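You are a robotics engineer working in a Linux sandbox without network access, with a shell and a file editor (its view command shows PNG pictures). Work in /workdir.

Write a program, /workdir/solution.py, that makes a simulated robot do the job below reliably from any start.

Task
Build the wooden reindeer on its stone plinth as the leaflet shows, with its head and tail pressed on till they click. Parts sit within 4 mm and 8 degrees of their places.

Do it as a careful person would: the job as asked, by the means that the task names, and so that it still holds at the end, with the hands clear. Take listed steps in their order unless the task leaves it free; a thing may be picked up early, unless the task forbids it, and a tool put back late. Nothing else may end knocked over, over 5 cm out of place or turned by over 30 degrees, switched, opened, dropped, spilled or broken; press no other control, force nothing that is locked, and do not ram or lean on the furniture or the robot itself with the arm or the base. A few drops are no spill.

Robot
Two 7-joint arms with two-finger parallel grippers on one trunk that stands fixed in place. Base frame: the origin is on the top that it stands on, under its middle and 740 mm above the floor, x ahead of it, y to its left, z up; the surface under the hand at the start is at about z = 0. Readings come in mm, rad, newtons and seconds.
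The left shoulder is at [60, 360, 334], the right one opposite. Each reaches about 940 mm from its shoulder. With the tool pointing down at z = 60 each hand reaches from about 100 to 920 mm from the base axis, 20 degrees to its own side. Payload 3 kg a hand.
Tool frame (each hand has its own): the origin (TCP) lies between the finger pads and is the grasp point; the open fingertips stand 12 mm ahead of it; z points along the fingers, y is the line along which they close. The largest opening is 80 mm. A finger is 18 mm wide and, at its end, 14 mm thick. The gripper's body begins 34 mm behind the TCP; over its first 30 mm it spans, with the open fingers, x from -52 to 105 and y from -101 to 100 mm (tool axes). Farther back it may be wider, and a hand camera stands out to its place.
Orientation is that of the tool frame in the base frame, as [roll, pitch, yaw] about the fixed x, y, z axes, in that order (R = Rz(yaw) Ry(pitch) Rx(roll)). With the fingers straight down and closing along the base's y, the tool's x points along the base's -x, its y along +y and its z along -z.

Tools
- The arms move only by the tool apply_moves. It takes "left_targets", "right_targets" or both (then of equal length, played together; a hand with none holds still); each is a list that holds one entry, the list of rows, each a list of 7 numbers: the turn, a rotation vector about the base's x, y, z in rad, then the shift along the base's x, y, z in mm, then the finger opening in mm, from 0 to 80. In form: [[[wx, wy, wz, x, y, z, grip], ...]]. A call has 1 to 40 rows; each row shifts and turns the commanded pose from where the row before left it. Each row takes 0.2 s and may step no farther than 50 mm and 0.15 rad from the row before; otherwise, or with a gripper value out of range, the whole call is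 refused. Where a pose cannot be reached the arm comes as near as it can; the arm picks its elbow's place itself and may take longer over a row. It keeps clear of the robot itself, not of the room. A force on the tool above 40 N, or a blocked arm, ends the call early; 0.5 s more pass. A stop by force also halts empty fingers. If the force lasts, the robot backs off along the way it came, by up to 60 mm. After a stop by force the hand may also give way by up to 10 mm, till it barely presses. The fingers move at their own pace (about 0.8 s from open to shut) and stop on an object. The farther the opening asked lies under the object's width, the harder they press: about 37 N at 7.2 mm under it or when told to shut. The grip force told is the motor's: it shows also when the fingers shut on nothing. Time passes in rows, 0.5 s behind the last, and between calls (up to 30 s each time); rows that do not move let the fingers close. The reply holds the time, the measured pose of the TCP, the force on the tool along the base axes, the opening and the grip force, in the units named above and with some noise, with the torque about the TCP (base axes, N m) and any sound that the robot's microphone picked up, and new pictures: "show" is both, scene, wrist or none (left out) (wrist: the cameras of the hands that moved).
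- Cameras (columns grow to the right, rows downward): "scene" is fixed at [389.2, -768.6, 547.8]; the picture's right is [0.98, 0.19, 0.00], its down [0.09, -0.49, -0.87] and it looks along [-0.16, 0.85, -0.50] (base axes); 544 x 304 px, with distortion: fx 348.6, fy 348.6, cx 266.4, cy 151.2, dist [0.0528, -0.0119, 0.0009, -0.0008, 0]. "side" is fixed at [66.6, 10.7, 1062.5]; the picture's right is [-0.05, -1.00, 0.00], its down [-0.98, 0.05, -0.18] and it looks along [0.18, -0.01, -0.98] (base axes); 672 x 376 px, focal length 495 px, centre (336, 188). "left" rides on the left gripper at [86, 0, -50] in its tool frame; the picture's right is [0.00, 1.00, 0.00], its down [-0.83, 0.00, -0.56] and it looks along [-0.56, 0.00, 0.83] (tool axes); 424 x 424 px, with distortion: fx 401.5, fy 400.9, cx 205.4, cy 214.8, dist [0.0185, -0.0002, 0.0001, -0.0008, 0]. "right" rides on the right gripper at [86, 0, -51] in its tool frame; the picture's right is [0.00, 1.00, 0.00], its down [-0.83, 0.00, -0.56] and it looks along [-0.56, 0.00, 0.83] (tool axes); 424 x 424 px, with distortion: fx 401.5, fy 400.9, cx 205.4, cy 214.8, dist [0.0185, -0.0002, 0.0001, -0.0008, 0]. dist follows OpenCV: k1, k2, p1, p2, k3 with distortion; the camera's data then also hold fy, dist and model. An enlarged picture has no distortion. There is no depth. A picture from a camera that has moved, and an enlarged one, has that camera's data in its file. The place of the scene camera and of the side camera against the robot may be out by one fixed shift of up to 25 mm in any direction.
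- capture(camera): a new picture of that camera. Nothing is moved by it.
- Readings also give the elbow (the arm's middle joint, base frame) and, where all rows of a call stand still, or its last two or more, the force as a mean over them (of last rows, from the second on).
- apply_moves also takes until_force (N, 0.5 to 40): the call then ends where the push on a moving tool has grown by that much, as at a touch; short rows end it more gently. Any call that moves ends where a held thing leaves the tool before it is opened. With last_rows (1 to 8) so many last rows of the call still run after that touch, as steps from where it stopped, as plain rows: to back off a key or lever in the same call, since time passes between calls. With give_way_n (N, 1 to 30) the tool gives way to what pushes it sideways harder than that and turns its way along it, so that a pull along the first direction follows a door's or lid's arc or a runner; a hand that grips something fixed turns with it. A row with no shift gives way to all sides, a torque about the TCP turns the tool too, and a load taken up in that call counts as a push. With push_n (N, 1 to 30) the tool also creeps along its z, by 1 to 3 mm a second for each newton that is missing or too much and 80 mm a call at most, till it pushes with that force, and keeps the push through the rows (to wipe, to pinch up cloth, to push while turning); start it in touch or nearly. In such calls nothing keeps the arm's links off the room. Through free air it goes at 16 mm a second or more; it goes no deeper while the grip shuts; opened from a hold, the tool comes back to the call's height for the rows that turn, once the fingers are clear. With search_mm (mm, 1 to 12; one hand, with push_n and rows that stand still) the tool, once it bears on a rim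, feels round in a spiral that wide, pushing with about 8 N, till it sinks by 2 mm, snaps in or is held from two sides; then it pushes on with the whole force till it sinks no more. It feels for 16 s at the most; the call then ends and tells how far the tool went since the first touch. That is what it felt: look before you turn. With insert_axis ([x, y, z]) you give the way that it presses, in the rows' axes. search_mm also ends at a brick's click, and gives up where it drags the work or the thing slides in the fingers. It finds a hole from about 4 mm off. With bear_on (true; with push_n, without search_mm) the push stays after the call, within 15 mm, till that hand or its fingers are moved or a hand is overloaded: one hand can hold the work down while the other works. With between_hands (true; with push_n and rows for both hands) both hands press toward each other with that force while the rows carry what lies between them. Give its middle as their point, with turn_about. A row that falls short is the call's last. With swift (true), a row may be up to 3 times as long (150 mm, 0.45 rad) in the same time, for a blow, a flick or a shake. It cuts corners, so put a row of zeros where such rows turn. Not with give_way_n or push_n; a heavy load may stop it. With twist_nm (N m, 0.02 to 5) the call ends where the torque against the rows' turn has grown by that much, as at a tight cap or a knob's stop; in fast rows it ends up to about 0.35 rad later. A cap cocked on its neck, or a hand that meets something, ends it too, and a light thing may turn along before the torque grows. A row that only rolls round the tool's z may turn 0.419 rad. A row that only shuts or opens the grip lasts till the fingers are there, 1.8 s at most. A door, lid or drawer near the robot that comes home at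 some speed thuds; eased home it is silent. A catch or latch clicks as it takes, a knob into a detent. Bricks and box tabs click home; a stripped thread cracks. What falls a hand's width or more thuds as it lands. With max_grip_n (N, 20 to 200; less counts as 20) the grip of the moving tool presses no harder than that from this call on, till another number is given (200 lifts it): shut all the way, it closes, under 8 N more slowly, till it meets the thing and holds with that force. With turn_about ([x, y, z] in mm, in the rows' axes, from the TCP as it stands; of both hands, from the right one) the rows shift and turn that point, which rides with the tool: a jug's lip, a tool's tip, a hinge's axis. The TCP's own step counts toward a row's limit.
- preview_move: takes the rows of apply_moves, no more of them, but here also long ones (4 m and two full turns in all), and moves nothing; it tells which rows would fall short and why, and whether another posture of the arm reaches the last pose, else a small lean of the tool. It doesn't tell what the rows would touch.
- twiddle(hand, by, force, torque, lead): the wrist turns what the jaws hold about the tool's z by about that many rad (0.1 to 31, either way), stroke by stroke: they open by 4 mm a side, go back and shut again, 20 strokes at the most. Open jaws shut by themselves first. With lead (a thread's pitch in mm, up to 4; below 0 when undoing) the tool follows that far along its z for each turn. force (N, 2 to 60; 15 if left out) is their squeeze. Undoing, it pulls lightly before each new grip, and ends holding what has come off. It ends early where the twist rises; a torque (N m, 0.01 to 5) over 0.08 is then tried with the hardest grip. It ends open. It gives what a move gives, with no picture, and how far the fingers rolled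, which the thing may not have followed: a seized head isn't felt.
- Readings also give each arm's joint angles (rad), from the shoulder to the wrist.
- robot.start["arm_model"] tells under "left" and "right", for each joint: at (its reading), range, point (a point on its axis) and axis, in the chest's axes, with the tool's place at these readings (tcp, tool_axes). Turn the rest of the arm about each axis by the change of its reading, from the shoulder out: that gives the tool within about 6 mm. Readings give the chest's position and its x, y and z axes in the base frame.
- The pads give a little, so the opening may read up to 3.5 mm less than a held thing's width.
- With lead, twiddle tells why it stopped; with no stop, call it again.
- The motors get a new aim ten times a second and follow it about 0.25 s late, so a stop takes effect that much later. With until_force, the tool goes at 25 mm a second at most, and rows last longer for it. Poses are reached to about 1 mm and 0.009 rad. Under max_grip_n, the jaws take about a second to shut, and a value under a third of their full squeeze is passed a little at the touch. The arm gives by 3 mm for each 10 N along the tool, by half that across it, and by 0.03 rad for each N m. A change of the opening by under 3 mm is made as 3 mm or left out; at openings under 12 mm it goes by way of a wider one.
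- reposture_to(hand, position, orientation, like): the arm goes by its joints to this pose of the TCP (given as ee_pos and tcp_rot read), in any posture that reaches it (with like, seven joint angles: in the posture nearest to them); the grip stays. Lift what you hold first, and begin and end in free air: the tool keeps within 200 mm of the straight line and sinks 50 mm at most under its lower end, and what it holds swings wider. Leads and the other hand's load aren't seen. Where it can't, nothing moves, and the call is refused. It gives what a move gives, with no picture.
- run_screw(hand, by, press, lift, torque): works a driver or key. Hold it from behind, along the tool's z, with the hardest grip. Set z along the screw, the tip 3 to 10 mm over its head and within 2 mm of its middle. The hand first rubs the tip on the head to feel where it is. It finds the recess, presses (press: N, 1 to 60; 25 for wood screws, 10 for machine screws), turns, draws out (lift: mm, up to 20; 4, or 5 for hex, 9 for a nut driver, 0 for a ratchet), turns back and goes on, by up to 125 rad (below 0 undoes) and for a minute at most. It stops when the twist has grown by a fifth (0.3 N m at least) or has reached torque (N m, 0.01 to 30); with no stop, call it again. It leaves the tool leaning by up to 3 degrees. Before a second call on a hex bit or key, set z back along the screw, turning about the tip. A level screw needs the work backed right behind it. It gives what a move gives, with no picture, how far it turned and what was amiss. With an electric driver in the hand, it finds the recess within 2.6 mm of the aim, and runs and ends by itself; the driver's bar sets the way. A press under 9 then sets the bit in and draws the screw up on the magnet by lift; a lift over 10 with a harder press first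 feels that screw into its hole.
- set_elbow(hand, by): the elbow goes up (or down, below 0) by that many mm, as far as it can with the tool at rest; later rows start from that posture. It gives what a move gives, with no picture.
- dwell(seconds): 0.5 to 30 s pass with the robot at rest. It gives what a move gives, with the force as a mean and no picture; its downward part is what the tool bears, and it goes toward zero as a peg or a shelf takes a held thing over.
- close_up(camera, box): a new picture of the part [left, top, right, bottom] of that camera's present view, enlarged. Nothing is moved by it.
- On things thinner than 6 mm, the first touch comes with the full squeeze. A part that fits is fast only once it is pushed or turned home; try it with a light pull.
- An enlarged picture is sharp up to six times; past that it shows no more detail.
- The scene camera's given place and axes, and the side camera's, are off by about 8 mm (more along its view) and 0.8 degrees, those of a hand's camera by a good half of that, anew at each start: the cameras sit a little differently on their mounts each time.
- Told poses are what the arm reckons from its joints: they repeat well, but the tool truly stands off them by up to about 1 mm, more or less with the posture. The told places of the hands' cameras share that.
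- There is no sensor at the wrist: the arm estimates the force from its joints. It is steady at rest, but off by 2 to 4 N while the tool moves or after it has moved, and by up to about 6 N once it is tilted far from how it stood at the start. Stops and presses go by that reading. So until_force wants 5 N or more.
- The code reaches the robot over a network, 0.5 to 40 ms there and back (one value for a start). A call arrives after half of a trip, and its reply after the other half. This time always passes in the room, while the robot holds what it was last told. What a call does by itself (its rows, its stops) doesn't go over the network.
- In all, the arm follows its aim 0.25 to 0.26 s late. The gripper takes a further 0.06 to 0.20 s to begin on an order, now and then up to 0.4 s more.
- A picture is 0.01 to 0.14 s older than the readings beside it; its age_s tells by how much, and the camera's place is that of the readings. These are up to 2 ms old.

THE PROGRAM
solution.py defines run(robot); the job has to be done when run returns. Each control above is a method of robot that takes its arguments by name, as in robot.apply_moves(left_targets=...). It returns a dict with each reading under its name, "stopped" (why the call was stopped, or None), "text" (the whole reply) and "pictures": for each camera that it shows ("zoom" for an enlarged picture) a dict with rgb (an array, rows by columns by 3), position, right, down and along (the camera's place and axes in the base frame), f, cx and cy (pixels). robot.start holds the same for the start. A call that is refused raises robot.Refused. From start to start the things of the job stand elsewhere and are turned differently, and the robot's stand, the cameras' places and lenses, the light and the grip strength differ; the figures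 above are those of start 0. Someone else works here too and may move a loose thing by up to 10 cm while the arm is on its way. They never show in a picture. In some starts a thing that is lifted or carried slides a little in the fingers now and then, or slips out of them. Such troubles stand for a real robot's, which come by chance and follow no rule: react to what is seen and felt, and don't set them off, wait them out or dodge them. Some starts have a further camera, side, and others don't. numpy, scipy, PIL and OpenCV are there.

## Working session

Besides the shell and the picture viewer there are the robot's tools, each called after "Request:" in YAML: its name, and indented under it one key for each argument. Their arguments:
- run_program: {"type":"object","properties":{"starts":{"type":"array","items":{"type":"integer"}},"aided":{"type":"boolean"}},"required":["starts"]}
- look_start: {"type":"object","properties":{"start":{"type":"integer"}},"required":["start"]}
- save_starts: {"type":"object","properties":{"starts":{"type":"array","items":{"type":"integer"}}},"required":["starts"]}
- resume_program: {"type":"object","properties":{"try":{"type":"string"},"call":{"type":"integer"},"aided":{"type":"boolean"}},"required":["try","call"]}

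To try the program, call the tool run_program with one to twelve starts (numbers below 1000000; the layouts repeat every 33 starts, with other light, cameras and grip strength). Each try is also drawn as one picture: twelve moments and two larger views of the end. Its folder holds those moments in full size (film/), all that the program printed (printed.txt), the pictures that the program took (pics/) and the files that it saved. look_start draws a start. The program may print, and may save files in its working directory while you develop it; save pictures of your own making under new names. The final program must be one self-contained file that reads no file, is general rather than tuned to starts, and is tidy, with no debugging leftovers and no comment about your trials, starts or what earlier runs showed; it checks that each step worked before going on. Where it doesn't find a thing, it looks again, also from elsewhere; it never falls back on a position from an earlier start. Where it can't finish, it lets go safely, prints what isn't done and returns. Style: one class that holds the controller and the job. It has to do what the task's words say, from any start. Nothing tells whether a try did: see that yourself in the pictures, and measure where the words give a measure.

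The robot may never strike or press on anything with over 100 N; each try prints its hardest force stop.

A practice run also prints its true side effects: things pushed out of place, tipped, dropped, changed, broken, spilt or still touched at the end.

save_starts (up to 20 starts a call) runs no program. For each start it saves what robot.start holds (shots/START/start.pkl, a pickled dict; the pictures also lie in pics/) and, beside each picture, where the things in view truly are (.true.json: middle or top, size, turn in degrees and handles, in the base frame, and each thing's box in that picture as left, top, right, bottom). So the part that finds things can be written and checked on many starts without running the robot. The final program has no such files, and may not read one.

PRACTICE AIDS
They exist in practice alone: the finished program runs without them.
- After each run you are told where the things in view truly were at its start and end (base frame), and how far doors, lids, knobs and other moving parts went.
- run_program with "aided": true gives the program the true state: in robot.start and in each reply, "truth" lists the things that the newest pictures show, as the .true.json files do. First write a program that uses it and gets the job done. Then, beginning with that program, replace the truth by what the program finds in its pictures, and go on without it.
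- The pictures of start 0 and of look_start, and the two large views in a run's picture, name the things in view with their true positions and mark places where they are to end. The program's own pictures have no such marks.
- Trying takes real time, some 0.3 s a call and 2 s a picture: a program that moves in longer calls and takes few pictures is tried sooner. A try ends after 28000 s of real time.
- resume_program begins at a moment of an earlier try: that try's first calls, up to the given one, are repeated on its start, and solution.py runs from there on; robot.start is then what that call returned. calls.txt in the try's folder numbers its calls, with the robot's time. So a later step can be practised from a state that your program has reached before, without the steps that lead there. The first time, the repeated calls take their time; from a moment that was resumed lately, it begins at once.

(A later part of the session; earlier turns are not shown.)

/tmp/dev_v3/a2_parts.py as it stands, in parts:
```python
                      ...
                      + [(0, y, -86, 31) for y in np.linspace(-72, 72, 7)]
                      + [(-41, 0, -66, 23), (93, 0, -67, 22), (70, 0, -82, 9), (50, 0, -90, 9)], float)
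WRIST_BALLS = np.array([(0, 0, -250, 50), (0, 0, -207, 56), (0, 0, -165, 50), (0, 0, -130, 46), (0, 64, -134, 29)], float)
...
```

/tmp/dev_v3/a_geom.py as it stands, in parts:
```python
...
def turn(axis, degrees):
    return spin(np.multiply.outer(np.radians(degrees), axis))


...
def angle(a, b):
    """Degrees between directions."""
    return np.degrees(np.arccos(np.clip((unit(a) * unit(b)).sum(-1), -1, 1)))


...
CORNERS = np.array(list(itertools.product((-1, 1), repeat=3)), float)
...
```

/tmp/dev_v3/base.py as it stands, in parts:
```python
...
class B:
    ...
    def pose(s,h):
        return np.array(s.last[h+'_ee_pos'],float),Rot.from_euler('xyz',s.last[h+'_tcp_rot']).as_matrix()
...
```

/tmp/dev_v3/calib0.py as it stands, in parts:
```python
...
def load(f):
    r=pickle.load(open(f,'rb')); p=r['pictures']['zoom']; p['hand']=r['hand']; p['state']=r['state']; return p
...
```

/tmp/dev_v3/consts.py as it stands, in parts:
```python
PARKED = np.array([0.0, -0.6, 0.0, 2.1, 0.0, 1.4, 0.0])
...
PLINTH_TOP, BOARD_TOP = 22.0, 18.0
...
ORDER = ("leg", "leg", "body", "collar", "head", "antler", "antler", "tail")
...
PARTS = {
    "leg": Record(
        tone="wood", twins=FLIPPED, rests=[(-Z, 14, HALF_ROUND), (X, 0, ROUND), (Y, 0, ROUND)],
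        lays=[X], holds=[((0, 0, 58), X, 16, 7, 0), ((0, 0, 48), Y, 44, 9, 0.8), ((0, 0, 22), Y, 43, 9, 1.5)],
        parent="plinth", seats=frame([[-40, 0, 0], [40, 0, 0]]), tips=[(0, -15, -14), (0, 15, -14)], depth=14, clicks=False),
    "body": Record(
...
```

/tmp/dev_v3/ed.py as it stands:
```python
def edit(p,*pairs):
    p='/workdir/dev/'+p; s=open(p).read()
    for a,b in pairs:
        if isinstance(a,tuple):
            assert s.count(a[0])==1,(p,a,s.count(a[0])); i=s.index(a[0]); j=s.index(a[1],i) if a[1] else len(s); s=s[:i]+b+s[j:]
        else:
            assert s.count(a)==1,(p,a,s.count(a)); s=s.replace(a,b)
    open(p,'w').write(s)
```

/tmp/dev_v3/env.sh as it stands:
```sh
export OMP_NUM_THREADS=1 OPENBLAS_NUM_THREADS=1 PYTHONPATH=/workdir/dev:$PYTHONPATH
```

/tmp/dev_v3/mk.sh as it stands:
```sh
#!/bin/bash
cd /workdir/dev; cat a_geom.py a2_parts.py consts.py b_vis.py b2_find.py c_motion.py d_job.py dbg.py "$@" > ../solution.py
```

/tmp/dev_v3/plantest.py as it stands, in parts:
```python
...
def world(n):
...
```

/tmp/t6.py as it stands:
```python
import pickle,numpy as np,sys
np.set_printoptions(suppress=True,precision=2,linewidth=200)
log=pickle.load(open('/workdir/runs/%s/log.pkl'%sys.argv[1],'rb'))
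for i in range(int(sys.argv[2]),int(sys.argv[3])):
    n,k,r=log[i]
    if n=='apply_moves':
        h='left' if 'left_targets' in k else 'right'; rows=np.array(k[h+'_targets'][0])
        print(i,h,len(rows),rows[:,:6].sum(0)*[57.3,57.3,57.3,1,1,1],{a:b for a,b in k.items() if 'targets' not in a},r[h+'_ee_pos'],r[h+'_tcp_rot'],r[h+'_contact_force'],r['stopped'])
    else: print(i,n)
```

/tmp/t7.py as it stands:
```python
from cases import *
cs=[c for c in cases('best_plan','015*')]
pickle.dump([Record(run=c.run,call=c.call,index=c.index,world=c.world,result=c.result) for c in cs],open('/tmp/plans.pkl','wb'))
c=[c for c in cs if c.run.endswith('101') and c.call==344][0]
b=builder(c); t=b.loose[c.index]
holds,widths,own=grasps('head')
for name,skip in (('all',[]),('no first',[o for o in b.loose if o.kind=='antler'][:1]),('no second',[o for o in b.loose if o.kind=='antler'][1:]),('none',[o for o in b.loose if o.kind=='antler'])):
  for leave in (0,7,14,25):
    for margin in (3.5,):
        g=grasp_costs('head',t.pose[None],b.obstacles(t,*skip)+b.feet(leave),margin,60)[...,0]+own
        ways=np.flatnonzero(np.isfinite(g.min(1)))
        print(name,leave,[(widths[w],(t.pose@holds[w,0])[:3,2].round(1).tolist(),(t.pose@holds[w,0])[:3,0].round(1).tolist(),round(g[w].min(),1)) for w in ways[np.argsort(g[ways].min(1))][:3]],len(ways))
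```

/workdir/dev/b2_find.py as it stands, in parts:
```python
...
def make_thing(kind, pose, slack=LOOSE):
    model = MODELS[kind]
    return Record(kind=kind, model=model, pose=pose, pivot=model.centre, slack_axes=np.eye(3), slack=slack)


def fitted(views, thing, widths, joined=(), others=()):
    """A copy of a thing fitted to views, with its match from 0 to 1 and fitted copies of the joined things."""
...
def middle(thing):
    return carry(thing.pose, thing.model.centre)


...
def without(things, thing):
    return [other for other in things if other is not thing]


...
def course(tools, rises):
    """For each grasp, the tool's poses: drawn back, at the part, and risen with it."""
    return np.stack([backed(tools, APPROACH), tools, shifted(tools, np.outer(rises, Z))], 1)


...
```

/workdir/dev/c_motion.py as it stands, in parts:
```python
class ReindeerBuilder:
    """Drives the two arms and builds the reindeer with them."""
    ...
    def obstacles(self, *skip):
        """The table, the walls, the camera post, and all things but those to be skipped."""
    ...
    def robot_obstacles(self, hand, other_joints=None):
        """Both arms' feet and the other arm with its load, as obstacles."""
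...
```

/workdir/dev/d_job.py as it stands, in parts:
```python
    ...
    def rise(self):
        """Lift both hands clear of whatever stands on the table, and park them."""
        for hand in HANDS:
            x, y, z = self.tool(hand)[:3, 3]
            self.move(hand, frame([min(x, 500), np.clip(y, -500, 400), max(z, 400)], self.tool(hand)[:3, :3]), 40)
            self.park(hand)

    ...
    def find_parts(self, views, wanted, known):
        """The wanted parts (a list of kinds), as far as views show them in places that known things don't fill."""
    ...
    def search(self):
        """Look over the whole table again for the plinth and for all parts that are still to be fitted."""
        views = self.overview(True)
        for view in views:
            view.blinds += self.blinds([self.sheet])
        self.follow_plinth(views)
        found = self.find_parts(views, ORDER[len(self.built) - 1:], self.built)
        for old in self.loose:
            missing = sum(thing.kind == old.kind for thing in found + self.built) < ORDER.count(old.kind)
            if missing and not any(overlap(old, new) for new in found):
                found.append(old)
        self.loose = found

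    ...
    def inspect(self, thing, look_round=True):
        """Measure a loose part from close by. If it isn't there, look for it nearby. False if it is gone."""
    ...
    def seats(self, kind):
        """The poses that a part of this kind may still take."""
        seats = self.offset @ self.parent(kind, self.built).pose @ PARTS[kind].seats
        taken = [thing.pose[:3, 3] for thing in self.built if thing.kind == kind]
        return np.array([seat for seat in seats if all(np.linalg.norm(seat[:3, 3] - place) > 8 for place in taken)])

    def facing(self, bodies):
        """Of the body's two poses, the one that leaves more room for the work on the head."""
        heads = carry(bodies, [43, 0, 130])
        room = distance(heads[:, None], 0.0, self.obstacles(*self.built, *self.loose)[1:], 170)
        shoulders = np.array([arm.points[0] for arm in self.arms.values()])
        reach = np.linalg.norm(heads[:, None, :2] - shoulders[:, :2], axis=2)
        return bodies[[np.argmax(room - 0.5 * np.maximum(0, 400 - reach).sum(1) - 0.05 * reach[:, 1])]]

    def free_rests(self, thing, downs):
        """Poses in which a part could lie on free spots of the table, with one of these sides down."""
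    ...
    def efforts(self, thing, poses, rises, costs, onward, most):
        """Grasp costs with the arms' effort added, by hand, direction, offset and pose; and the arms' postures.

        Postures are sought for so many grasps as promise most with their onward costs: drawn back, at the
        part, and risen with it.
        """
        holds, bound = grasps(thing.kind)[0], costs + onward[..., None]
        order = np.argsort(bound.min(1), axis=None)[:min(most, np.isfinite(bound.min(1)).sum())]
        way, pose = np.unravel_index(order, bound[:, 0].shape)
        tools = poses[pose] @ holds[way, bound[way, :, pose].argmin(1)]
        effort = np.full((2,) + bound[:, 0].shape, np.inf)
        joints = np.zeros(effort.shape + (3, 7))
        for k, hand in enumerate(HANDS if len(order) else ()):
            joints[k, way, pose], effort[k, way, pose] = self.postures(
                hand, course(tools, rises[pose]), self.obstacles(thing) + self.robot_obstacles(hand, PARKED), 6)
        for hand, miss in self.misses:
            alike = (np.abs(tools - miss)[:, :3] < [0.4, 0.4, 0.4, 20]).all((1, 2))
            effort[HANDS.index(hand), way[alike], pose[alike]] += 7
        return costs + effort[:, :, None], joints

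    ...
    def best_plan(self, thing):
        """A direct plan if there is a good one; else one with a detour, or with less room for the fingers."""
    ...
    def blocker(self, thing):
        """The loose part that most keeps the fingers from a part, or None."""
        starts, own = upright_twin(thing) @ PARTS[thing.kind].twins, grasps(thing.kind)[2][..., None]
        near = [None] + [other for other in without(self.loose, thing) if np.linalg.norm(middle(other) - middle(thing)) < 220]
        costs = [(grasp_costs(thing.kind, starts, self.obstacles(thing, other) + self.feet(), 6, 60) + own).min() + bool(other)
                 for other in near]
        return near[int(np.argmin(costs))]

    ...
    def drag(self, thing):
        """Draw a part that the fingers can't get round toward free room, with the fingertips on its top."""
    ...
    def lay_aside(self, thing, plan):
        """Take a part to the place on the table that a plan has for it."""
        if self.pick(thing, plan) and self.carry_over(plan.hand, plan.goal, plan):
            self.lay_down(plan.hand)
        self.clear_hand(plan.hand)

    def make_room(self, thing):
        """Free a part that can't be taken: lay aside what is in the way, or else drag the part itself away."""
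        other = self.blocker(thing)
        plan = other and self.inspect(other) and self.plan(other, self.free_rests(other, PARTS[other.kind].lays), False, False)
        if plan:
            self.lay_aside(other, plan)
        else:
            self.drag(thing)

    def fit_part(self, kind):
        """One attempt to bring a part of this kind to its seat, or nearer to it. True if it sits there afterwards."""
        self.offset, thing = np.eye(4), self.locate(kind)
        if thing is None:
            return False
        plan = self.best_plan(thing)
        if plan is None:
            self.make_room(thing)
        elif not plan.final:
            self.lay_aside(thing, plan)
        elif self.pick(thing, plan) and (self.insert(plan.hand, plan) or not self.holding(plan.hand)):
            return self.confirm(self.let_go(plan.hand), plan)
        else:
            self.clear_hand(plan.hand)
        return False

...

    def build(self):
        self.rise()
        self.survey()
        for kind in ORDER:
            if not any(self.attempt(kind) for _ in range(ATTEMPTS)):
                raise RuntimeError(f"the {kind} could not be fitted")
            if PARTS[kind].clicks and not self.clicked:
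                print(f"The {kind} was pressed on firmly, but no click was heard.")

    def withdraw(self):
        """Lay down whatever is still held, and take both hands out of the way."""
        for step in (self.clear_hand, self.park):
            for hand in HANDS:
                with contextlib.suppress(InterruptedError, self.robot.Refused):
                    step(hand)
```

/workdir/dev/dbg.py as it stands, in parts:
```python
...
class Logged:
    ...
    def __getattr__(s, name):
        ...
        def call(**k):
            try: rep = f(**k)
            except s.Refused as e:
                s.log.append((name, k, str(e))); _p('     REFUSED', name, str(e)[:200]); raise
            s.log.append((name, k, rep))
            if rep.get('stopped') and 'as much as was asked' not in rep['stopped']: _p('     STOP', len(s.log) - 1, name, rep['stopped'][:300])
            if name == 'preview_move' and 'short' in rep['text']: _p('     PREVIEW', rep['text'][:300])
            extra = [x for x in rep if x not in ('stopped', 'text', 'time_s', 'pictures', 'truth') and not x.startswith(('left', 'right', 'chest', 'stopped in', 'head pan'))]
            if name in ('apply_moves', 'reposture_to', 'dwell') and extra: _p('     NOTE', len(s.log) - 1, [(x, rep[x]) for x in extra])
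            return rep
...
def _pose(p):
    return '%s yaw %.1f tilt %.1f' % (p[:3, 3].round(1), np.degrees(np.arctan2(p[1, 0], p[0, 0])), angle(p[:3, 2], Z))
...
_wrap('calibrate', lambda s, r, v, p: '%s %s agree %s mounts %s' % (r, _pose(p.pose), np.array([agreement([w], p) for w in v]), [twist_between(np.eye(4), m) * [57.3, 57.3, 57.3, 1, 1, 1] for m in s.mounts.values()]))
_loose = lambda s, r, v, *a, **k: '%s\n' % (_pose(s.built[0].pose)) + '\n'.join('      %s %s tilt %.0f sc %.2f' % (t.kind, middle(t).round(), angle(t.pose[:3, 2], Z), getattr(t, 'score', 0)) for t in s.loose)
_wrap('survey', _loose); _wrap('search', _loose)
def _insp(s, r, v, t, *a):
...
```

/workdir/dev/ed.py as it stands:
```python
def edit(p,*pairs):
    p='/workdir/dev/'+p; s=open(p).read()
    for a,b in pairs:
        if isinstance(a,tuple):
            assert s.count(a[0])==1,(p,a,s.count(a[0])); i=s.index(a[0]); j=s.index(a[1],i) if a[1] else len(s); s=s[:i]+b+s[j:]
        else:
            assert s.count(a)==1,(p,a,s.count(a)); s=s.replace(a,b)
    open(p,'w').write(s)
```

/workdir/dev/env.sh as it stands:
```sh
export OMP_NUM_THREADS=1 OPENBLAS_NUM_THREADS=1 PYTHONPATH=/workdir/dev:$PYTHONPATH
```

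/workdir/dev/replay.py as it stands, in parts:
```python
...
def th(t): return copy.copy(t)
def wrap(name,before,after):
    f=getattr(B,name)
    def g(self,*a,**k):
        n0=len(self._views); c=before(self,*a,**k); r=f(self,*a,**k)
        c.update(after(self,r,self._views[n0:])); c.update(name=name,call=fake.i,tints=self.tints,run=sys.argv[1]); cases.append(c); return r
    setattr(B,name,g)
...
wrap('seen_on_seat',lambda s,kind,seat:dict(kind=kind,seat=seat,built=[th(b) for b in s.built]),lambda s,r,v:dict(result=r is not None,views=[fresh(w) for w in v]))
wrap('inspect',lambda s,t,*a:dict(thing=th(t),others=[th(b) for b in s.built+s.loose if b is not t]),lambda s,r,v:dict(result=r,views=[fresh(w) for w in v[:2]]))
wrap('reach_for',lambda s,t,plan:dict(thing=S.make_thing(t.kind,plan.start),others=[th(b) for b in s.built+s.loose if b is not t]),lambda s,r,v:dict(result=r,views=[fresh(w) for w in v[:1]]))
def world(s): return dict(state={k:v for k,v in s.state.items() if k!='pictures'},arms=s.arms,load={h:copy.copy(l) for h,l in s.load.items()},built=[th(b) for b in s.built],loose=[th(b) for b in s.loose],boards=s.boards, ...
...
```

```bash
cd /workdir; . dev/env.sh; grep -n "93, 0" dev/*.py | cut -c1-160; python3 - <<'E'
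from ed import edit
edit('a2_parts.py',("""                      + [(-41, 0, -66, 23), (93, 0, -67, 22), (70, 0, -82, 9), (50, 0, -90, 9)], float)""",
"""                      + [(*([93, 0, -67] + turn(Y, -34) @ corner * 6.5), 8.5) for corner in CORNERS]
                      + [(-41, 0, -66, 23), (70, 0, -82, 9), (50, 0, -90, 9)], float)"""))
edit('d_job.py',
('''                hand, course(tools, rises[pose]), self.obstacles(thing) + self.robot_obstacles(hand, PARKED), 6)''',
'''                hand, course(tools, rises[pose]), self.obstacles(thing) + self.robot_obstacles(hand, PARKED),
                seeds=int(np.clip(3000 / len(order), 6, 40)))'''),
(('''    def make_room(self, thing):''','''    def fit_part'''),'''    def make_room(self, thing):
        """Free a part that can't be taken: lay aside what is in the way, or else drag the part away unless it is pegged."""
        other = self.blocker(thing)
        for downs in (PARTS[other.kind].lays, [-other.pose[2, :3]]) if other and self.inspect(other) else ():
            plan = self.plan(other, self.free_rests(other, downs), False, False)
            if plan:
                return self.lay_aside(other, plan)
        if angle(thing.pose[:3, 2], Z) > 10 or thing.pose[2, 3] < BOARD_TOP / 2:
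            self.drag(thing)

'''))
edit('dbg.py',("'stopped in', 'head pan'","'stopped in', 'head pan', 'stops so'"))
E
./dev/mk.sh; python3 /tmp/t7.py | sed 's/np.float64//g' | head -2; cat > /tmp/t8.py <<'E'
from plantest import *
for n,kind in ((3,'tail'),(18,'collar'),(2,'head')):
    b=world(n); print(n,[(t.kind,middle(t).round()) for t in b.loose+b.built])
    for k in ORDER[:ORDER.index(kind)]:
        t=min((t for t in b.loose if t.kind==k),key=lambda t:t.pose[2,2]); b.loose=without(b.loose,t)
        s=b.seats(k); b.built.append(make_thing(k,(b.facing(s) if k=='body' else s)[0]))
    t=[t for t in b.loose if t.kind==kind][0]; print(t.pose.round(2))
    r=b.best_plan(t); print(r and (r.cost,r.final,r.hand)); 
    if r is None:
        o=b.blocker(t); print('blocker',o and o.kind)
        if o:
            for downs in (PARTS[o.kind].lays, [-o.pose[2, :3]]):
                p=b.plan(o,b.free_rests(o,downs),False,False); print(p and (p.cost,p.hand,p.goal[:3,3]))
E
python3 /tmp/t8.py
```

```text
dev/a2_parts.py:70:    solids += [block([26, 26, 26], [93, 0, -67], "hand", 0, turn(Y, -34))] * camera
dev/a2_parts.py:94:                      + [(-41, 0, -66, 23), (93, 0, -67, 22), (70, 0, -82, 9), (50, 0, -90, 9)], float)
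dev/a2_parts.py:97:                      + [(93, 0, -67, 23), (-41, 0, -66, 23), (0, 45, -8, 25), (0, -45, -8, 25), (0, 0, -8, 25)], float)
all 0 [(np.int64(69), [-0.5, 0.0, -0.9], [0.9, -0.0, -0.5], (2.4))] 1
all 7 [(np.int64(69), [-0.3, 0.0, -1.0], [1.0, -0.0, -0.3], (2.2)), (np.int64(69), [-0.5, 0.0, -0.9], [0.9, -0.0, -0.5], (2.4))] 2
3 [('leg', array([265., 144.,  53.])), ('leg', array([146., 243.,   8.])), ('body', array([412., 178.,  60.])), ('collar', array([ 225., -180.,    6.])), ('antler', array([ 349., -263.,   44.])), ('antler', array([ 352., -323.,   44.])), ('head', array([ 254., -354.,   34.])), ('tail', array([ 441., -193.,    8.])), ('plinth', array([384., -73.,  11.]))]
[[  -0.04    0.52    0.86  434.15]
 [   0.03    0.86   -0.51 -188.89]
 [  -1.      0.     -0.05    8.85]
 [   0.      0.      0.      1.  ]]
None
blocker None
18 [('leg', array([272., 249.,  53.])), ('leg', array([ 88., 220.,   8.])), ('body', array([387., 219.,  60.])), ('collar', array([ 165., -269.,    6.])), ('antler', array([ 358., -172.,   44.])), ('antler', array([ 368., -231.,   44.])), ('head', array([ 273., -272.,   34.])), ('tail', array([ 359., -303.,   26.])), ('plinth', array([514., -19.,  11.]))]
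[[  -0.99    0.16    0.    165.  ]
 [  -0.16   -0.99    0.   -269.  ]
 [   0.      0.      1.      6.  ]
 [   0.      0.      0.      1.  ]]
None
blocker head
(np.float64(2.621361237925376), 'left', array([281.67,  11.67,   0.  ]))
(np.float64(2.8822077721469626), 'left', array([ 601.67, -168.33,    0.  ]))
2 [('leg', array([261., 187.,  53.])), ('leg', array([133., 164.,   8.])), ('body', array([322., 305.,  60.])), ('collar', array([ 141., -233.,   17.])), ('antler', array([ 304., -235.,   44.])), ('antler', array([ 301., -295.,   44.])), ('head', array([ 201., -317.,   34.])), ('tail', array([ 339., -489.,    8.])), ('plinth', array([371., -29.,  11.]))]
[[  -0.05    1.      0.    201.86]
 [  -1.     -0.05    0.   -300.52]
 [   0.      0.      1.     17.79]
 [   0.      0.      0.      1.  ]]
(np.float64(4.121290758210071), np.True_, 'left')
```

```bash
cd /workdir; . dev/env.sh; python3 - <<'E'
from ed import edit
edit('d_job.py',
("self.find_parts(views, ORDER[len(self.built) - 1:], self.built)","self.find_parts(views, self.missing(), self.built)"),
('''    def build(self):
        self.rise()''','''    def missing(self):
        """The kinds of the parts that are still to be fitted."""
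        return ORDER[len(self.built[1:]):]

    def build(self):
        self.rise()'''),
('''                    step(hand)
''','''                    step(hand)


def run(robot):
    builder = ReindeerBuilder(robot)
    try:
        builder.build()
    except Exception as error:
        print(f"Not finished: {error}. Still to be fitted: {', '.join(builder.missing())}.")
    builder.withdraw()
'''))
E
./dev/mk.sh; python3 -c "import solution"; rm -rf runs/009* runs/010*/log.pkl
```

```text
(no output)
```

Request:
run_program:
  starts: [134,150,135,147]

```text
start 134: the program ran to its end; ended at 796 s after 495 calls; force stops 0; side effects: none; picture: runs/016_start134/film.png
truly, at the start (base frame, mm): stone plinth middle [371.0, -29.0, 11.0], turned -127.0 degrees; leg pair middle [261.0, 187.0, 53.0], turned -90.0 degrees; leg pair middle [133.0, 164.0, 8.0], turned -54.0 degrees; reindeer body middle [322.0, 305.0, 60.0], turned -17.0 degrees; red collar middle [141.0, -233.0, 17.0], turned 52.0 degrees; antler middle [304.0, -235.0, 44.0], turned -93.0 degrees; antler middle [301.0, -295.0, 44.0], turned -93.0 degrees; reindeer head middle [201.0, -317.0, 34.0], turned -93.0 degrees; white tail middle [339.0, -489.0, 8.0], turned -17.0 degrees; reindeer leaflet middle [621.0, 233.0, 133.0], turned -91.0 degrees; second reindeer parts board middle [286.0, -319.0, 13.0], turned -93.0 degrees
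truly, at the end (base frame, mm): stone plinth middle [371.0, -29.0, 11.0], turned -127.0 degrees; leg pair middle [395.0, 4.0, 57.0], turned -126.0 degrees; leg pair middle [348.0, -61.0, 57.0], turned -127.0 degrees; reindeer body middle [372.0, -29.0, 134.0], turned -126.0 degrees; red collar middle [347.0, -63.0, 138.0], turned -24.0 degrees; antler middle [325.0, -45.0, 222.0], turned 54.0 degrees; antler middle [370.0, -78.0, 222.0], turned -126.0 degrees; reindeer head middle [337.0, -77.0, 180.0], turned -126.0 degrees; white tail middle [400.0, 10.0, 140.0], turned 33.0 degrees

start 150: the program ran to its end; ended at 783 s after 511 calls; force stops 0; side effects: none; picture: runs/016_start150/film.png
truly, at the start (base frame, mm): stone plinth middle [514.0, -19.0, 11.0], turned -180.0 degrees; leg pair middle [272.0, 249.0, 53.0], turned -89.0 degrees; leg pair middle [88.0, 220.0, 8.0], turned 81.0 degrees; reindeer body middle [387.0, 219.0, 60.0], turned 167.0 degrees; red collar middle [165.0, -269.0, 6.0], turned -171.0 degrees; antler middle [358.0, -172.0, 44.0], turned -81.0 degrees; antler middle [368.0, -231.0, 44.0], turned -81.0 degrees; reindeer head middle [273.0, -272.0, 34.0], turned -81.0 degrees; white tail middle [359.0, -303.0, 26.0], turned -81.0 degrees; reindeer leaflet middle [615.0, 275.0, 133.0], turned -90.0 degrees; second reindeer parts board middle [357.0, -258.0, 13.0], turned -81.0 degrees
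truly, at the end (base frame, mm): stone plinth middle [514.0, -19.0, 11.0], turned -180.0 degrees; leg pair middle [554.0, -19.0, 57.0], turned -180.0 degrees; leg pair middle [474.0, -19.0, 57.0], turned 0.0 degrees; reindeer body middle [515.0, -19.0, 134.0], turned 180.0 degrees; red collar middle [472.0, -19.0, 138.0], turned -12.0 degrees; antler middle [474.0, -46.0, 223.0], turned -180.0 degrees; antler middle [472.0, 9.0, 222.0], turned 1.0 degrees; reindeer head middle [455.0, -19.0, 180.0], turned -180.0 degrees; white tail middle [563.0, -19.0, 140.0], turned -147.0 degrees

start 135: the program ran to its end; ended at 969 s after 582 calls; force stops 0; side effects: none; picture: runs/016_start135/film.png
truly, at the start (base frame, mm): stone plinth middle [384.0, -73.0, 11.0], turned -3.0 degrees; leg pair middle [265.0, 144.0, 53.0], turned -90.0 degrees; leg pair middle [146.0, 243.0, 8.0], turned -5.0 degrees; reindeer body middle [412.0, 178.0, 60.0], turned -54.0 degrees; red collar middle [225.0, -180.0, 6.0], turned 24.0 degrees; antler middle [349.0, -263.0, 44.0], turned -87.0 degrees; antler middle [352.0, -323.0, 44.0], turned -87.0 degrees; reindeer head middle [254.0, -354.0, 34.0], turned -87.0 degrees; white tail middle [441.0, -193.0, 8.0], turned -31.0 degrees; reindeer leaflet middle [619.0, 204.0, 133.0], turned -91.0 degrees; second reindeer parts board middle [339.0, -349.0, 13.0], turned -87.0 degrees; first reindeer parts board middle [350.0, 230.0, 9.0], turned -90.0 degrees
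truly, at the end (base frame, mm): stone plinth middle [384.0, -73.0, 11.0], turned -3.0 degrees; leg pair middle [425.0, -75.0, 57.0], turned 177.0 degrees; leg pair middle [345.0, -72.0, 57.0], turned 177.0 degrees; reindeer body middle [385.0, -73.0, 134.0], turned 178.0 degrees; red collar middle [342.0, -72.0, 138.0], turned -38.0 degrees; antler middle [346.0, -44.0, 222.0], turned -2.0 degrees; antler middle [344.0, -100.0, 222.0], turned 178.0 degrees; reindeer head middle [326.0, -72.0, 180.0], turned 178.0 degrees; white tail middle [433.0, -75.0, 140.0], turned -46.0 degrees

start 147: the program ran to its end; ended at 802 s after 542 calls; force stops 0; side effects: none; picture: runs/016_start147/film.png
truly, at the start (base frame, mm): stone plinth middle [386.0, -87.0, 11.0], turned -14.0 degrees; leg pair middle [131.0, 188.0, 8.0], turned -144.0 degrees; leg pair middle [270.0, 257.0, 53.0], turned -92.0 degrees; reindeer body middle [415.0, 257.0, 60.0], turned -28.0 degrees; red collar middle [288.0, -242.0, 24.0], turned 169.0 degrees; antler middle [377.0, -292.0, 44.0], turned -106.0 degrees; antler middle [361.0, -350.0, 44.0], turned -106.0 degrees; reindeer head middle [258.0, -349.0, 34.0], turned -106.0 degrees; white tail middle [323.0, -412.0, 26.0], turned -106.0 degrees; second reindeer parts board middle [340.0, -370.0, 13.0], turned -106.0 degrees; reindeer leaflet middle [614.0, 251.0, 133.0], turned -89.0 degrees
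truly, at the end (base frame, mm): stone plinth middle [386.0, -87.0, 11.0], turned -14.0 degrees; leg pair middle [425.0, -96.0, 57.0], turned 166.0 degrees; leg pair middle [347.0, -77.0, 57.0], turned 167.0 degrees; reindeer body middle [386.0, -87.0, 134.0], turned 167.0 degrees; red collar middle [345.0, -77.0, 138.0], turned 160.0 degrees; antler middle [353.0, -51.0, 223.0], turned -13.0 degrees; antler middle [340.0, -105.0, 223.0], turned 167.0 degrees; reindeer head middle [329.0, -73.0, 181.0], turned 167.0 degrees; white tail middle [433.0, -98.0, 140.0], turned -97.0 degrees
```

```bash
cd /workdir; . dev/env.sh; python3 dev/sum.py 016_; grep -E "press|heard" runs/016_*/trace.txt | sed 's/  */ /g' | cut -c10-190; cat runs/016_*/printed.txt
```

```text
== 016_start134
48 best_plan DETOUR right cost 7.2 w 44 hold [-7.8 -0. 45. ] slant 1 0
68 lay_down laid at [ 570. -404. 10.] 
68 fit_part leg FALSE (9s)
94 measure True agree [0.84] n 2 inhand [-1. 1.3 -9.3 4.7 -1.2 -0.9] off [ 1.6 -0.2 9.4 -3.8 -2.4 41.9] 
181 pick False gap 53.9 force [-0.8 -0.6 -0.3] shift [0. 0. 0.] agree [0.08] 
181 fit_part body FALSE 
245 best_plan left cost 6.6 w 36 hold [ -6.7 -0. -10.8] slant 26 60
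271 route LOW right FAILED 
271 travel FAILED right [ 1.13 -0.37 0.19 2.79 -0.94 0.98 1.75] (4s)
271 route LOW right FAILED 
271 travel FAILED right [ 0.88 -0.58 0.36 2.71 -0.29 1.03 1.08] (3s)
271 route LOW right 5 
319 route LOW right FAILED 
319 travel FAILED right [ 1.43 0.42 -0. 2.06 -0.76 1.83 0.76] (4s)
319 route LOW right FAILED 
319 travel FAILED right [ 0.37 -0.55 2.2 2.69 -0.52 1.71 0.26] 
319 route LOW right FAILED 
319 travel FAILED right [ 1.66 1.39 -1.4 1. 0.62 2.45 1.08] 
319 route LOW right FAILED 
319 travel FAILED right [ 1.15 -0.62 0.23 2.86 2.53 -0.46 -1.39] (4s)
416 route LOW right FAILED 
416 travel FAILED right [-1.47 -1.61 1.96 0.98 -0.11 2.48 -1.3 ] (3s)
474 route LOW left FAILED 
474 travel FAILED left [ 0.64 -0.48 0.5 2.9 -0.76 0.5 1.2 ] 
474 route LOW left FAILED 
474 travel FAILED left [ 0.51 -0.26 0.76 2.63 -0.65 0.82 1.49] (3s)
474 route LOW left FAILED 
474 travel FAILED left [ 0.83 -0.69 0.4 2.9 -0.07 0.55 1.49] 
474 route LOW left FAILED 
474 travel FAILED left [ 0.78 -0.71 0.45 2.84 -0.18 0.83 0.67] 
474 route LOW left FAILED 
474 travel FAILED left [ 0.26 -0.51 0.77 2.83 -1.32 0.13 -2.79] (3s)
474 route LOW left FAILED 
474 travel FAILED left [ 0.24 -0.43 1.05 2.66 -0.58 0.86 0.53] 
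474 look FAILED (18s)
474 watch FAILED (18s)
real 857 cpu 181
== 016_start135
49 best_plan right cost 6.6 w 44 hold [-6.8 0. 51.9] slant 29 60
REFUSED reposture_to it found no way there; nothing moved
66 travel FAILED right [ 0.85 0.07 0.24 2.77 -1.82 0.96 -3.49] 
66 carry_over FAILED 
73 lay_down laid at [ 590. -184. 10.] 
73 put_away PUT AWAY 
73 fit_part leg FALSE (5s)
386 measure True agree [0.62] n 3 inhand [-0.9 0.2 0.2 0.6 0.2 -1.1] off [ 0.2 0.1 -0.4 0.6 0.3 21.1] 
389 measure True agree [0.59] n 2 inhand [-0.5 -0.1 0.2 0.4 -0.3 -1.6] off [ 0.7 0. 0. 0.4 0. 14.3] 
396 seen_on_seat seen agree [0.65] n 2 off [ 4.2 0.1 -0.4 -0.7 -1.5 -0.2] 
402 best_plan None (17s)
402 blocker None 
406 touch right [ 451.4 -196.5 29.1] yaw -90.1 tilt 179.9 
409 drag DRAG 
409 fit_part tail FALSE (19s)
413 best_plan DETOUR right cost 8.8 w 40 hold [-5.5 6. 8. ] slant 3 0
421 pick False gap 51.8 force [-0.3 -0.5 -1.4] shift [1.97 0.64 0.27] agree [0.84] 
421 fit_part tail FALSE (11s)
428 best_plan DETOUR right cost 8.8 w 40 hold [-5.5 6. 8. ] slant 3 0
436 pick False gap 51.8 force [-1.1 -1.9 -0.2] shift [-1.67 -0. 0.05] agree [0.82] 
436 fit_part tail FALSE (11s)
440 best_plan DETOUR right cost 15.0 w 40 hold [-5.5 3. 8. ] slant 3 0
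449 pick False gap 51.8 force [-0.9 -1.8 -0.2] shift [ 1.93 -0.37 0.32] agree [0.84] 
449 fit_part tail FALSE (11s)
455 best_plan DETOUR right cost 15.8 w 40 hold [-5.5 6. 8. ] slant 3 0
462 pick False gap 51.8 force [-1.7 -0.9 -1. ] shift [-1.42 -0.13 -0.03] agree [0.82] 
462 fit_part tail FALSE (11s)
466 best_plan DETOUR right cost 8.5 w 17 hold [-12.7 0. 11.9] slant 36 30
476 pick False gap 23.8 force [-1.2 -1.1 -0.1] shift [0.74 0.91 0.22] agree [0.84] 
476 fit_part tail FALSE (18s)
481 best_plan DETOUR right cost 9.1 w 17 hold [-12.4 -0. 8.6] slant 23 15
495 pick False gap 23.8 force [-1. 0.2 -1. ] shift [ 1.07 -2.41 0.47] agree [0.78] 
495 fit_part tail FALSE (19s)
501 best_plan DETOUR left cost 10.3 w 17 hold [-12.4 0. 8.6] slant 23 15
523 lay_down laid at [ 590. -185. 10.] 
523 fit_part tail FALSE (19s)
real 952 cpu 242
== 016_start147
49 best_plan right cost 7.4 w 44 hold [-6.8 0. 51.9] slant 29 60
REFUSED reposture_to it found no way there; nothing moved
64 travel FAILED right [ 0.8 0.11 0.31 2.71 -1.61 1.04 -3.52] 
64 carry_over FAILED 
70 lay_down laid at [ 590. -176. 11.] 
70 put_away PUT AWAY 
70 fit_part leg FALSE (13s)
79 pick False gap 55.9 force [-0.4 -0.4 -0.1] shift [0. 0. 0.] agree [0.18] 
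79 fit_part leg FALSE 
STOP 105 apply_moves stopped in row 4 (right hand): the held thing left the tool
105 pick False gap 9.9 force [ 2.4 -1.5 -0.2] shift [-0.28 -0.77 0.8 ] agree [0.85] 
106 fit_part leg FALSE (10s)
148 slide_home FAILED 
STOP 326 apply_moves stopped in row 5 (left hand): the held thing left the tool
326 pick False gap 44.1 force [-0.9 1. -0.8] shift [0.47 1.35 0.41] agree [0.67] 
327 fit_part head FALSE (3s)
475 measure True agree [0.61] n 3 inhand [-0.5 0.3 -0.2 1.2 0. -1.2] off [ 0.1 0. -0.3 0.1 0.2 21.1] 
479 measure True agree [0.56] n 2 inhand [-0.6 0.3 -0.2 1. 0. -0.9] off [-0.1 0.2 0.3 -0.1 0.1 13.7] 
518 route LOW left FAILED (4s)
518 travel FAILED left [ 0.57 0.88 0.95 2.15 -1.99 2.05 -1.86] (5s)
real 839 cpu 164
== 016_start150
52 best_plan DETOUR right cost 10.3 w 43 hold [-7.5 0. 20. ] slant 16 15
73 lay_down laid at [ 570. -476. 14.] 
73 fit_part leg FALSE (8s)
232 best_plan None (32s)
232 blocker head 
257 lay_down laid at [ 590. -196. 15.] 
257 fit_part collar FALSE (45s)
266 best_plan left cost 6.4 w 36 hold [1.3 0. 9.8] slant 44 45
293 route LOW right FAILED 
293 travel FAILED right [ 1.35 0.28 0.08 2.43 -1.58 1.51 -1.74] (4s)
293 route LOW right FAILED 
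293 travel FAILED right [ 0.42 -1.38 2.18 2.83 2.46 -0.31 1.51] 
390 route LOW left 5 
412 route LOW left FAILED 
412 travel FAILED left [ 0. -0.6 0. 2.1 0. 1.4 0. ] 
412 park FAILED left 
447 measure True agree [0.62] n 3 inhand [ 0.1 0.4 -0.2 0.8 -0.3 -1.3] off [ 0. -0.1 -0.3 -0.1 -0.5 20.9] 
real 825 cpu 177
start134/trace.txt: NOTE 340 [('heard', 'snap')]
start134/trace.txt:341 press: clicked True [ 0.4 -0.5 0.3 0.6 -1. 0. ] 
start134/trace.txt: NOTE 484 [('heard', 'snap')]
start134/trace.txt:485 press: clicked True [ 0.1 0.2 0.1 1.1 1.3 -0. ] 
start135/trace.txt: NOTE 302 [('heard', 'snap')]
start135/trace.txt:303 press: clicked True [-0.6 -0.2 0.1 0.3 -0.4 0.4] 
start135/trace.txt: NOTE 572 [('heard', 'snap')]
start135/trace.txt:573 press: clicked True [ 0.6 -0.1 -0.1 0.7 0.5 -0.6] 
start147/trace.txt: NOTE 381 [('heard', 'snap')]
start147/trace.txt:382 press: clicked True [-0. -0.7 0.2 0.6 -0.8 1.2] 
start147/trace.txt: NOTE 533 [('heard', 'snap')]
start147/trace.txt:534 press: clicked True [ 0. 0.1 0. 2.6 -0. -0.3] 
start150/trace.txt: NOTE 352 [('heard', 'snap')]
start150/trace.txt:353 press: clicked True [ 0.2 -0.1 -0. 0.6 0.5 0.2] 
start150/trace.txt: NOTE 502 [('heard', 'snap')]
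start150/trace.txt:503 press: clicked True [-0.1 -0.5 -0.1 3.1 -1.3 -0.8] 
```

```bash
cd /workdir; . dev/env.sh; python3 /tmp/t6.py 016_start135 413 424 | sed 's/  */ /g' | cut -c1-200; python3 /tmp/t6.py 016_start135 470 478 | sed 's/  */ /g' | cut -c1-200; grep -E "^(40[0-9]|41[0-9]|42[0-9]|466|476) " runs/016_start135/trace.txt | sed 's/  */ /g' | cut -c1-250; cat > /tmp/t9.py <<'E'
import pickle,numpy as np,glob
np.set_printoptions(suppress=True,precision=2,linewidth=200)
Q=[];
for f in glob.glob('/workdir/runs/01[356]_*/log.pkl'):
    log=pickle.load(open(f,'rb'))
    for i,(n,k,r) in enumerate(log):
        if n=='reposture_to':
            if isinstance(r,str):
                prev=next(x[2] for x in log[i-1::-1] if isinstance(x[2],dict) and 'left_joint angles' in x[2])
                print(f[14:27],i,k['hand'],np.array(prev[k['hand']+'_joint angles']),np.array(k['like']))
            else: Q.append((k['like'],r[k['hand']+'_joint angles']))
Q=np.array(Q); print(len(Q)); print(Q[:,1].min(0),Q[:,1].max(0)); print(np.sort(Q[:,0,6])[:8],np.sort(Q[:,0,6])[-8:],np.sort(Q[:,0,3])[-8:],np.sort(Q[:,0,5])[:8]); d=np.abs(Q[:,0]-Q[:,1]).max(1); print(np.percentile(d,[50,90,99,100])); print(Q[np.argsort(-d)[:5]])
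E
python3 /tmp/t9.py
```

```text
413 close_up
414 right 1 [0. 0. 0. 0. 0. 0.] {} [489.6, -145.3, 151.8] [2.906, 0.107, 0.059] [-0.4, -0.3, 0.1] None
415 reposture_to
416 reposture_to
417 reposture_to
418 close_up
419 preview_move
420 right 7 [ 0.02 -0.06 0.09 -0.03 1.74 -40.66] {'until_force': 9} [434.5, -180.7, 32.4] [-3.089, 0.004, 1.065] [-0.9, -0.4, -0.5] stopped in row 7 (right hand): the force on the tool changed by as m
421 right 5 [ 0.01 -0.02 0.03 1.93 -0.59 28.65] {} [436.0, -181.2, 61.1] [-3.088, 0.002, 1.065] [-0.3, -0.5, -1.4] None
422 reposture_to
423 reposture_to
470 preview_move
471 right 7 [ -0. -0.01 -0.03 -23.29 3.72 -32.87] {'until_force': 9} [437.5, -182.9, 26.0] [-2.829, -0.557, 2.478] [-2.2, -0.5, 1.0] None
472 right 2 [ 0.18 0.01 0.12 -0.77 -0.04 -1.25] {} [437.2, -182.8, 26.1] [-2.838, -0.558, 2.491] [-1.4, 1.0, 4.0] None
473 right 2 [-0.16 0.19 -0.28 -0.37 -0.11 -1.08] {} [437.5, -182.8, 25.8] [-2.826, -0.564, 2.477] [-1.3, 1.8, 8.5] None
474 right 2 [ 0.04 -0.32 0.07 -0.61 -0.11 -0.84] {} [437.4, -182.7, 25.7] [-2.827, -0.554, 2.476] [-1.9, 1.9, 9.1] None
475 right 5 [ 0.37 0.09 0.17 -2.43 -0.02 -3.37] {'until_force': 7} [437.6, -182.7, 26.0] [-2.834, -0.553, 2.48] [-1.8, -0.1, 2.3] stopped in row 4 (right hand): the force on the tool changed by as muc
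476 right 7 [ 0.13 0.34 0.16 23.74 -3.13 32.66] {} [461.3, -187.0, 58.1] [-2.84, -0.566, 2.484] [-1.2, -1.1, -0.1] None
477 reposture_to
402 inspect: True right tail mid [ 441.4 -192.9 10.2] [ 434.5 -188.8 10.6] yaw -158.6 tilt 92.9 agree [0.72] 
402 best_plan: None (17s)
402 blocker: None 
406 lower: True [34. 6. 1.2] F [-1.7 -0.2 0.8] gap 0.0 off 
406 touch: right [ 451.4 -196.5 29.1] yaw -90.1 tilt 179.9 
409 drag: DRAG 
409 fit_part: tail FALSE (19s)
413 inspect: True right tail mid [ 428.8 -185.6 10.4] [ 421.8 -181.7 10.8] yaw 93.1 tilt 93.2 agree [0.82] 
413 best_plan: DETOUR right cost 8.8 w 40 hold [-5.5 6. 8. ] slant 3 0 goal [ 590. -332. 8.5] yaw 90.0 tilt 90.0 q [-0.54 0.62 0.77 2.51 -1.1 0.43 -3.01] [ 0.1 0.57 -0.03 2.24 0.04 0.34 0.04] (10s)
421 pick: False gap 51.8 force [-0.3 -0.5 -1.4] shift [1.97 0.64 0.27] agree [0.84] 
421 fit_part: tail FALSE (11s)
428 inspect: True right tail mid [ 428.8 -185.7 11.1] [ 421.8 -181.9 11.5] yaw 122.1 tilt 93.0 agree [0.81] 
428 best_plan: DETOUR right cost 8.8 w 40 hold [-5.5 6. 8. ] slant 3 0 goal [ 590. -316. 8.5] yaw -90.0 tilt 90.0 q [-0.12 0.45 0.41 2.58 -0.64 0.23 -0.17] [ 0.03 0.57 0.03 2.24 -0.05 0.34 0.11] (10s)
466 inspect: True right tail mid [ 428.6 -184.3 10.1] [ 421.6 -180.4 10.5] yaw 103.2 tilt 93.2 agree [0.86] 
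466 best_plan: DETOUR right cost 8.5 w 17 hold [-12.7 0. 11.9] slant 36 30 goal [ 590. -332. 8.5] yaw 90.0 tilt 90.0 q [0.17 0.53 0.16 2.23 0.22 0.97 0.73] [ 0.4 0.62 -0.22 2.12 -0.68 0.64 -0.77] (17s)
476 pick: False gap 23.8 force [-1.2 -1.1 -0.1] shift [0.74 0.91 0.22] agree [0.84] 
476 fit_part: tail FALSE (18s)
016_start147/ 64 right [ 0.49 -0.28  0.25  2.18 -0.93  1.2  -1.5 ] [ 0.8   0.11  0.31  2.71 -1.61  1.04 -3.52]
013_start69/l 66 right [ 0.98 -0.39  0.2   2.5  -0.76  1.03 -1.23] [ 1.27  0.06 -0.18  2.77 -1.81  0.93 -3.49]
015_start114/ 541 right [ 0.05 -0.47 -0.13  2.4   0.67  1.91  0.78] [ 0.31 -1.06 -0.13  2.13  0.21  1.99  0.61]
016_start135/ 66 right [ 0.46 -0.23  0.22  2.41 -1.03  1.13 -1.88] [ 0.85  0.07  0.24  2.77 -1.82  0.96 -3.49]
015_start101/ 322 right [-0.55  0.18  0.81  2.12  0.39  1.3  -2.77] [-0.94  0.53  1.13  2.19  0.54  1.29 -3.52]
2182
[-2.19 -1.35 -2.54  0.79 -2.41 -0.29 -3.53] [2.53 1.39 1.49 2.94 2.62 2.36 1.94]
[-3.53 -3.52 -3.47 -3.45 -3.45 -3.4  -3.37 -3.37] [1.76 1.76 1.77 1.78 1.81 1.81 1.85 1.94] [2.92 2.92 2.92 2.92 2.92 2.92 2.92 2.92] [-0.28 -0.18 -0.11 -0.03 -0.03  0.    0.02  0.06]
[0.02 0.07 0.21 1.51]
[[[ 0.38  0.08  0.75  2.46  0.13  1.12  1.17]
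  [ 0.47  0.09  0.47  2.12 -0.18  1.49 -0.35]]

 [[ 0.68 -0.05  0.04  2.61  0.    0.58  0.77]
  [ 0.79  0.36  0.26  1.81 -0.09  0.73 -0.58]]

 [[ 1.05 -0.01  0.13  2.67 -0.15  1.46  0.81]
  [ 0.6  -0.01  0.58  2.67 -0.15  1.46  0.81]]

 [[ 1.05  0.01  0.13  2.7  -0.16  1.42  0.81]
  [ 0.6   0.01  0.58  2.7  -0.17  1.42  0.82]]

 [[ 0.7   0.27  0.38  1.98  0.07  1.03 -0.06]
  [ 0.84  0.58  0.24  1.67 -0.12  0.96 -0.43]]]
```

```bash
cd /workdir; . dev/env.sh; python3 - <<'E'
from ed import edit
edit('dbg.py',("_loose = lambda s, r, v, *a, **k: '%s\\n' % (_pose(s.built[0].pose)) +","_loose = lambda s, r, v, *a, **k: '%s boards %s\\n' % (_pose(s.built[0].pose), [_pose(b.pose) for b in s.boards]) +"))
edit('replay.py',("wrap('inspect',lambda s,t,*a:dict(","wrap('inspect',lambda s,t,*a:dict(boards=[th(b) for b in s.boards],"),("wrap('reach_for',lambda s,t,plan:dict(","wrap('reach_for',lambda s,t,plan:dict(boards=[th(b) for b in s.boards],hold=plan.hold,width=plan.width,margin=plan.margin,"))
E
(python3 dev/replay.py 016_start135 > /tmp/r1.txt 2>&1 &) ; python3 dev/replay.py 016_start134 > /tmp/r2.txt 2>&1; sleep 60; cat /tmp/r1.txt /tmp/r2.txt; grep -h inspect runs/016*/trace.txt | sed 's/  */ /g' | cut -c1-60
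```

```text
016_start134 174 495 495 489 fit_part: DONE tail mid [399.8   9.8 140.2] rel [-48.  -0.  40.] yaw -1.5 tilt 0.0 t=783
 (29s)
48 inspect: True left leg mid [134.9 165. 9.6] [114.3 193.3 
73 inspect: True right leg mid [ 570.8 -402.1 9.5] [ 570.8 -
127 inspect: True left leg mid [261.7 188.1 54.2] [261.8 188
175 inspect: True left body mid [321.9 305.7 61.2] [321.8 30
195 inspect: True left body mid [316.7 237.4 61.1] [316.7 23
195 inspect: True left body mid [316.7 237.4 61.1] [316.7 23
245 inspect: True right collar mid [ 139.9 -232.2 16.7] [ 13
296 inspect: True right head mid [ 200.4 -316.4 33.5] [ 201.
353 inspect: True right antler mid [ 303.7 -234.1 43.8] [ 28
393 inspect: True right antler mid [ 301.5 -293.3 44.5] [ 28
448 inspect: True right tail mid [ 338.2 -488.2 9.2] [ 330.6
49 inspect: True left leg mid [146.9 242.7 9.8] [112. 245.6 
77 inspect: True right leg mid [ 590. -184. 10.3] [ 615. -20
124 inspect: True left leg mid [265.7 145.2 53.7] [265.9 145
167 inspect: True left body mid [412.3 178.2 60.7] [412.3 17
213 inspect: True right collar mid [ 224.3 -179.2 7.2] [ 224
263 inspect: True right head mid [ 253.5 -354.2 33.6] [ 252.
313 inspect: True right antler mid [ 349.7 -262.9 44.8] [ 33
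361 inspect: True right antler mid [ 351.4 -320.7 44.2] [ 33
402 inspect: True right tail mid [ 441.4 -192.9 10.2] [ 434.
413 inspect: True right tail mid [ 428.8 -185.6 10.4] [ 421.
428 inspect: True right tail mid [ 428.8 -185.7 11.1] [ 421.
440 inspect: True right tail mid [ 428.9 -184.4 10.3] [ 421.
455 inspect: True right tail mid [ 428.7 -185.9 11.5] [ 421.
466 inspect: True right tail mid [ 428.6 -184.3 10.1] [ 421.
481 inspect: True right tail mid [ 428.8 -184.1 9.7] [ 421.8
501 inspect: True right tail mid [ 428.6 -184.9 10.3] [ 421.
530 inspect: True right tail mid [ 585.3 -184.2 10.6] [ 591.
49 inspect: True left leg mid [131.1 187.9 10.1] [159.2 208.
75 inspect: True right leg mid [ 589.3 -175.7 10.3] [ 614.3 
93 inspect: True right leg mid [ 570.9 -121.4 9.7] [ 596.6 -
93 inspect: True right leg mid [ 570.9 -121.4 9.7] [ 596.6 -
112 inspect: True right leg mid [ 575.6 -112. 10.4] [ 606. -
174 inspect: True left leg mid [270. 257.3 53.7] [269.9 257.
224 inspect: True left body mid [414.7 256.7 60.7] [414.5 25
268 inspect: True right collar mid [ 287.3 -240.5 24.4] [ 28
313 inspect: True right head mid [ 257.3 -349.4 33.4] [ 261.
335 inspect: True right head mid [ 257.8 -348. 34.4] [ 261.8
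391 inspect: True right antler mid [ 377.1 -290.5 44.2] [ 35
445 inspect: True right antler mid [ 360.2 -348.3 44.4] [ 34
494 inspect: True right tail mid [ 322.7 -410.2 27.2] [ 322.
52 inspect: True left leg mid [ 88.2 220.4 9.3] [ 83. 185.8 
79 inspect: True right leg mid [ 571.6 -473.9 9.3] [ 572.9 -
130 inspect: True left leg mid [271.6 249.5 53.3] [271.8 249
182 inspect: True left body mid [386.9 220.7 60.4] [387. 220
232 inspect: True right collar mid [ 165.8 -269.6 6.4] [ 165
237 inspect: True right head mid [ 273.6 -272.7 32.8] [ 271.
266 inspect: True right collar mid [ 165.8 -269.6 6.4] [ 165
313 inspect: True right head mid [ 590.9 -197.6 17.3] [ 579.
365 inspect: True right antler mid [ 368.2 -231. 44.7] [ 349
420 inspect: True right antler mid [ 358.7 -172.8 42.9] [ 33
463 inspect: True right tail mid [ 359.2 -303.3 25.7] [ 359.
```

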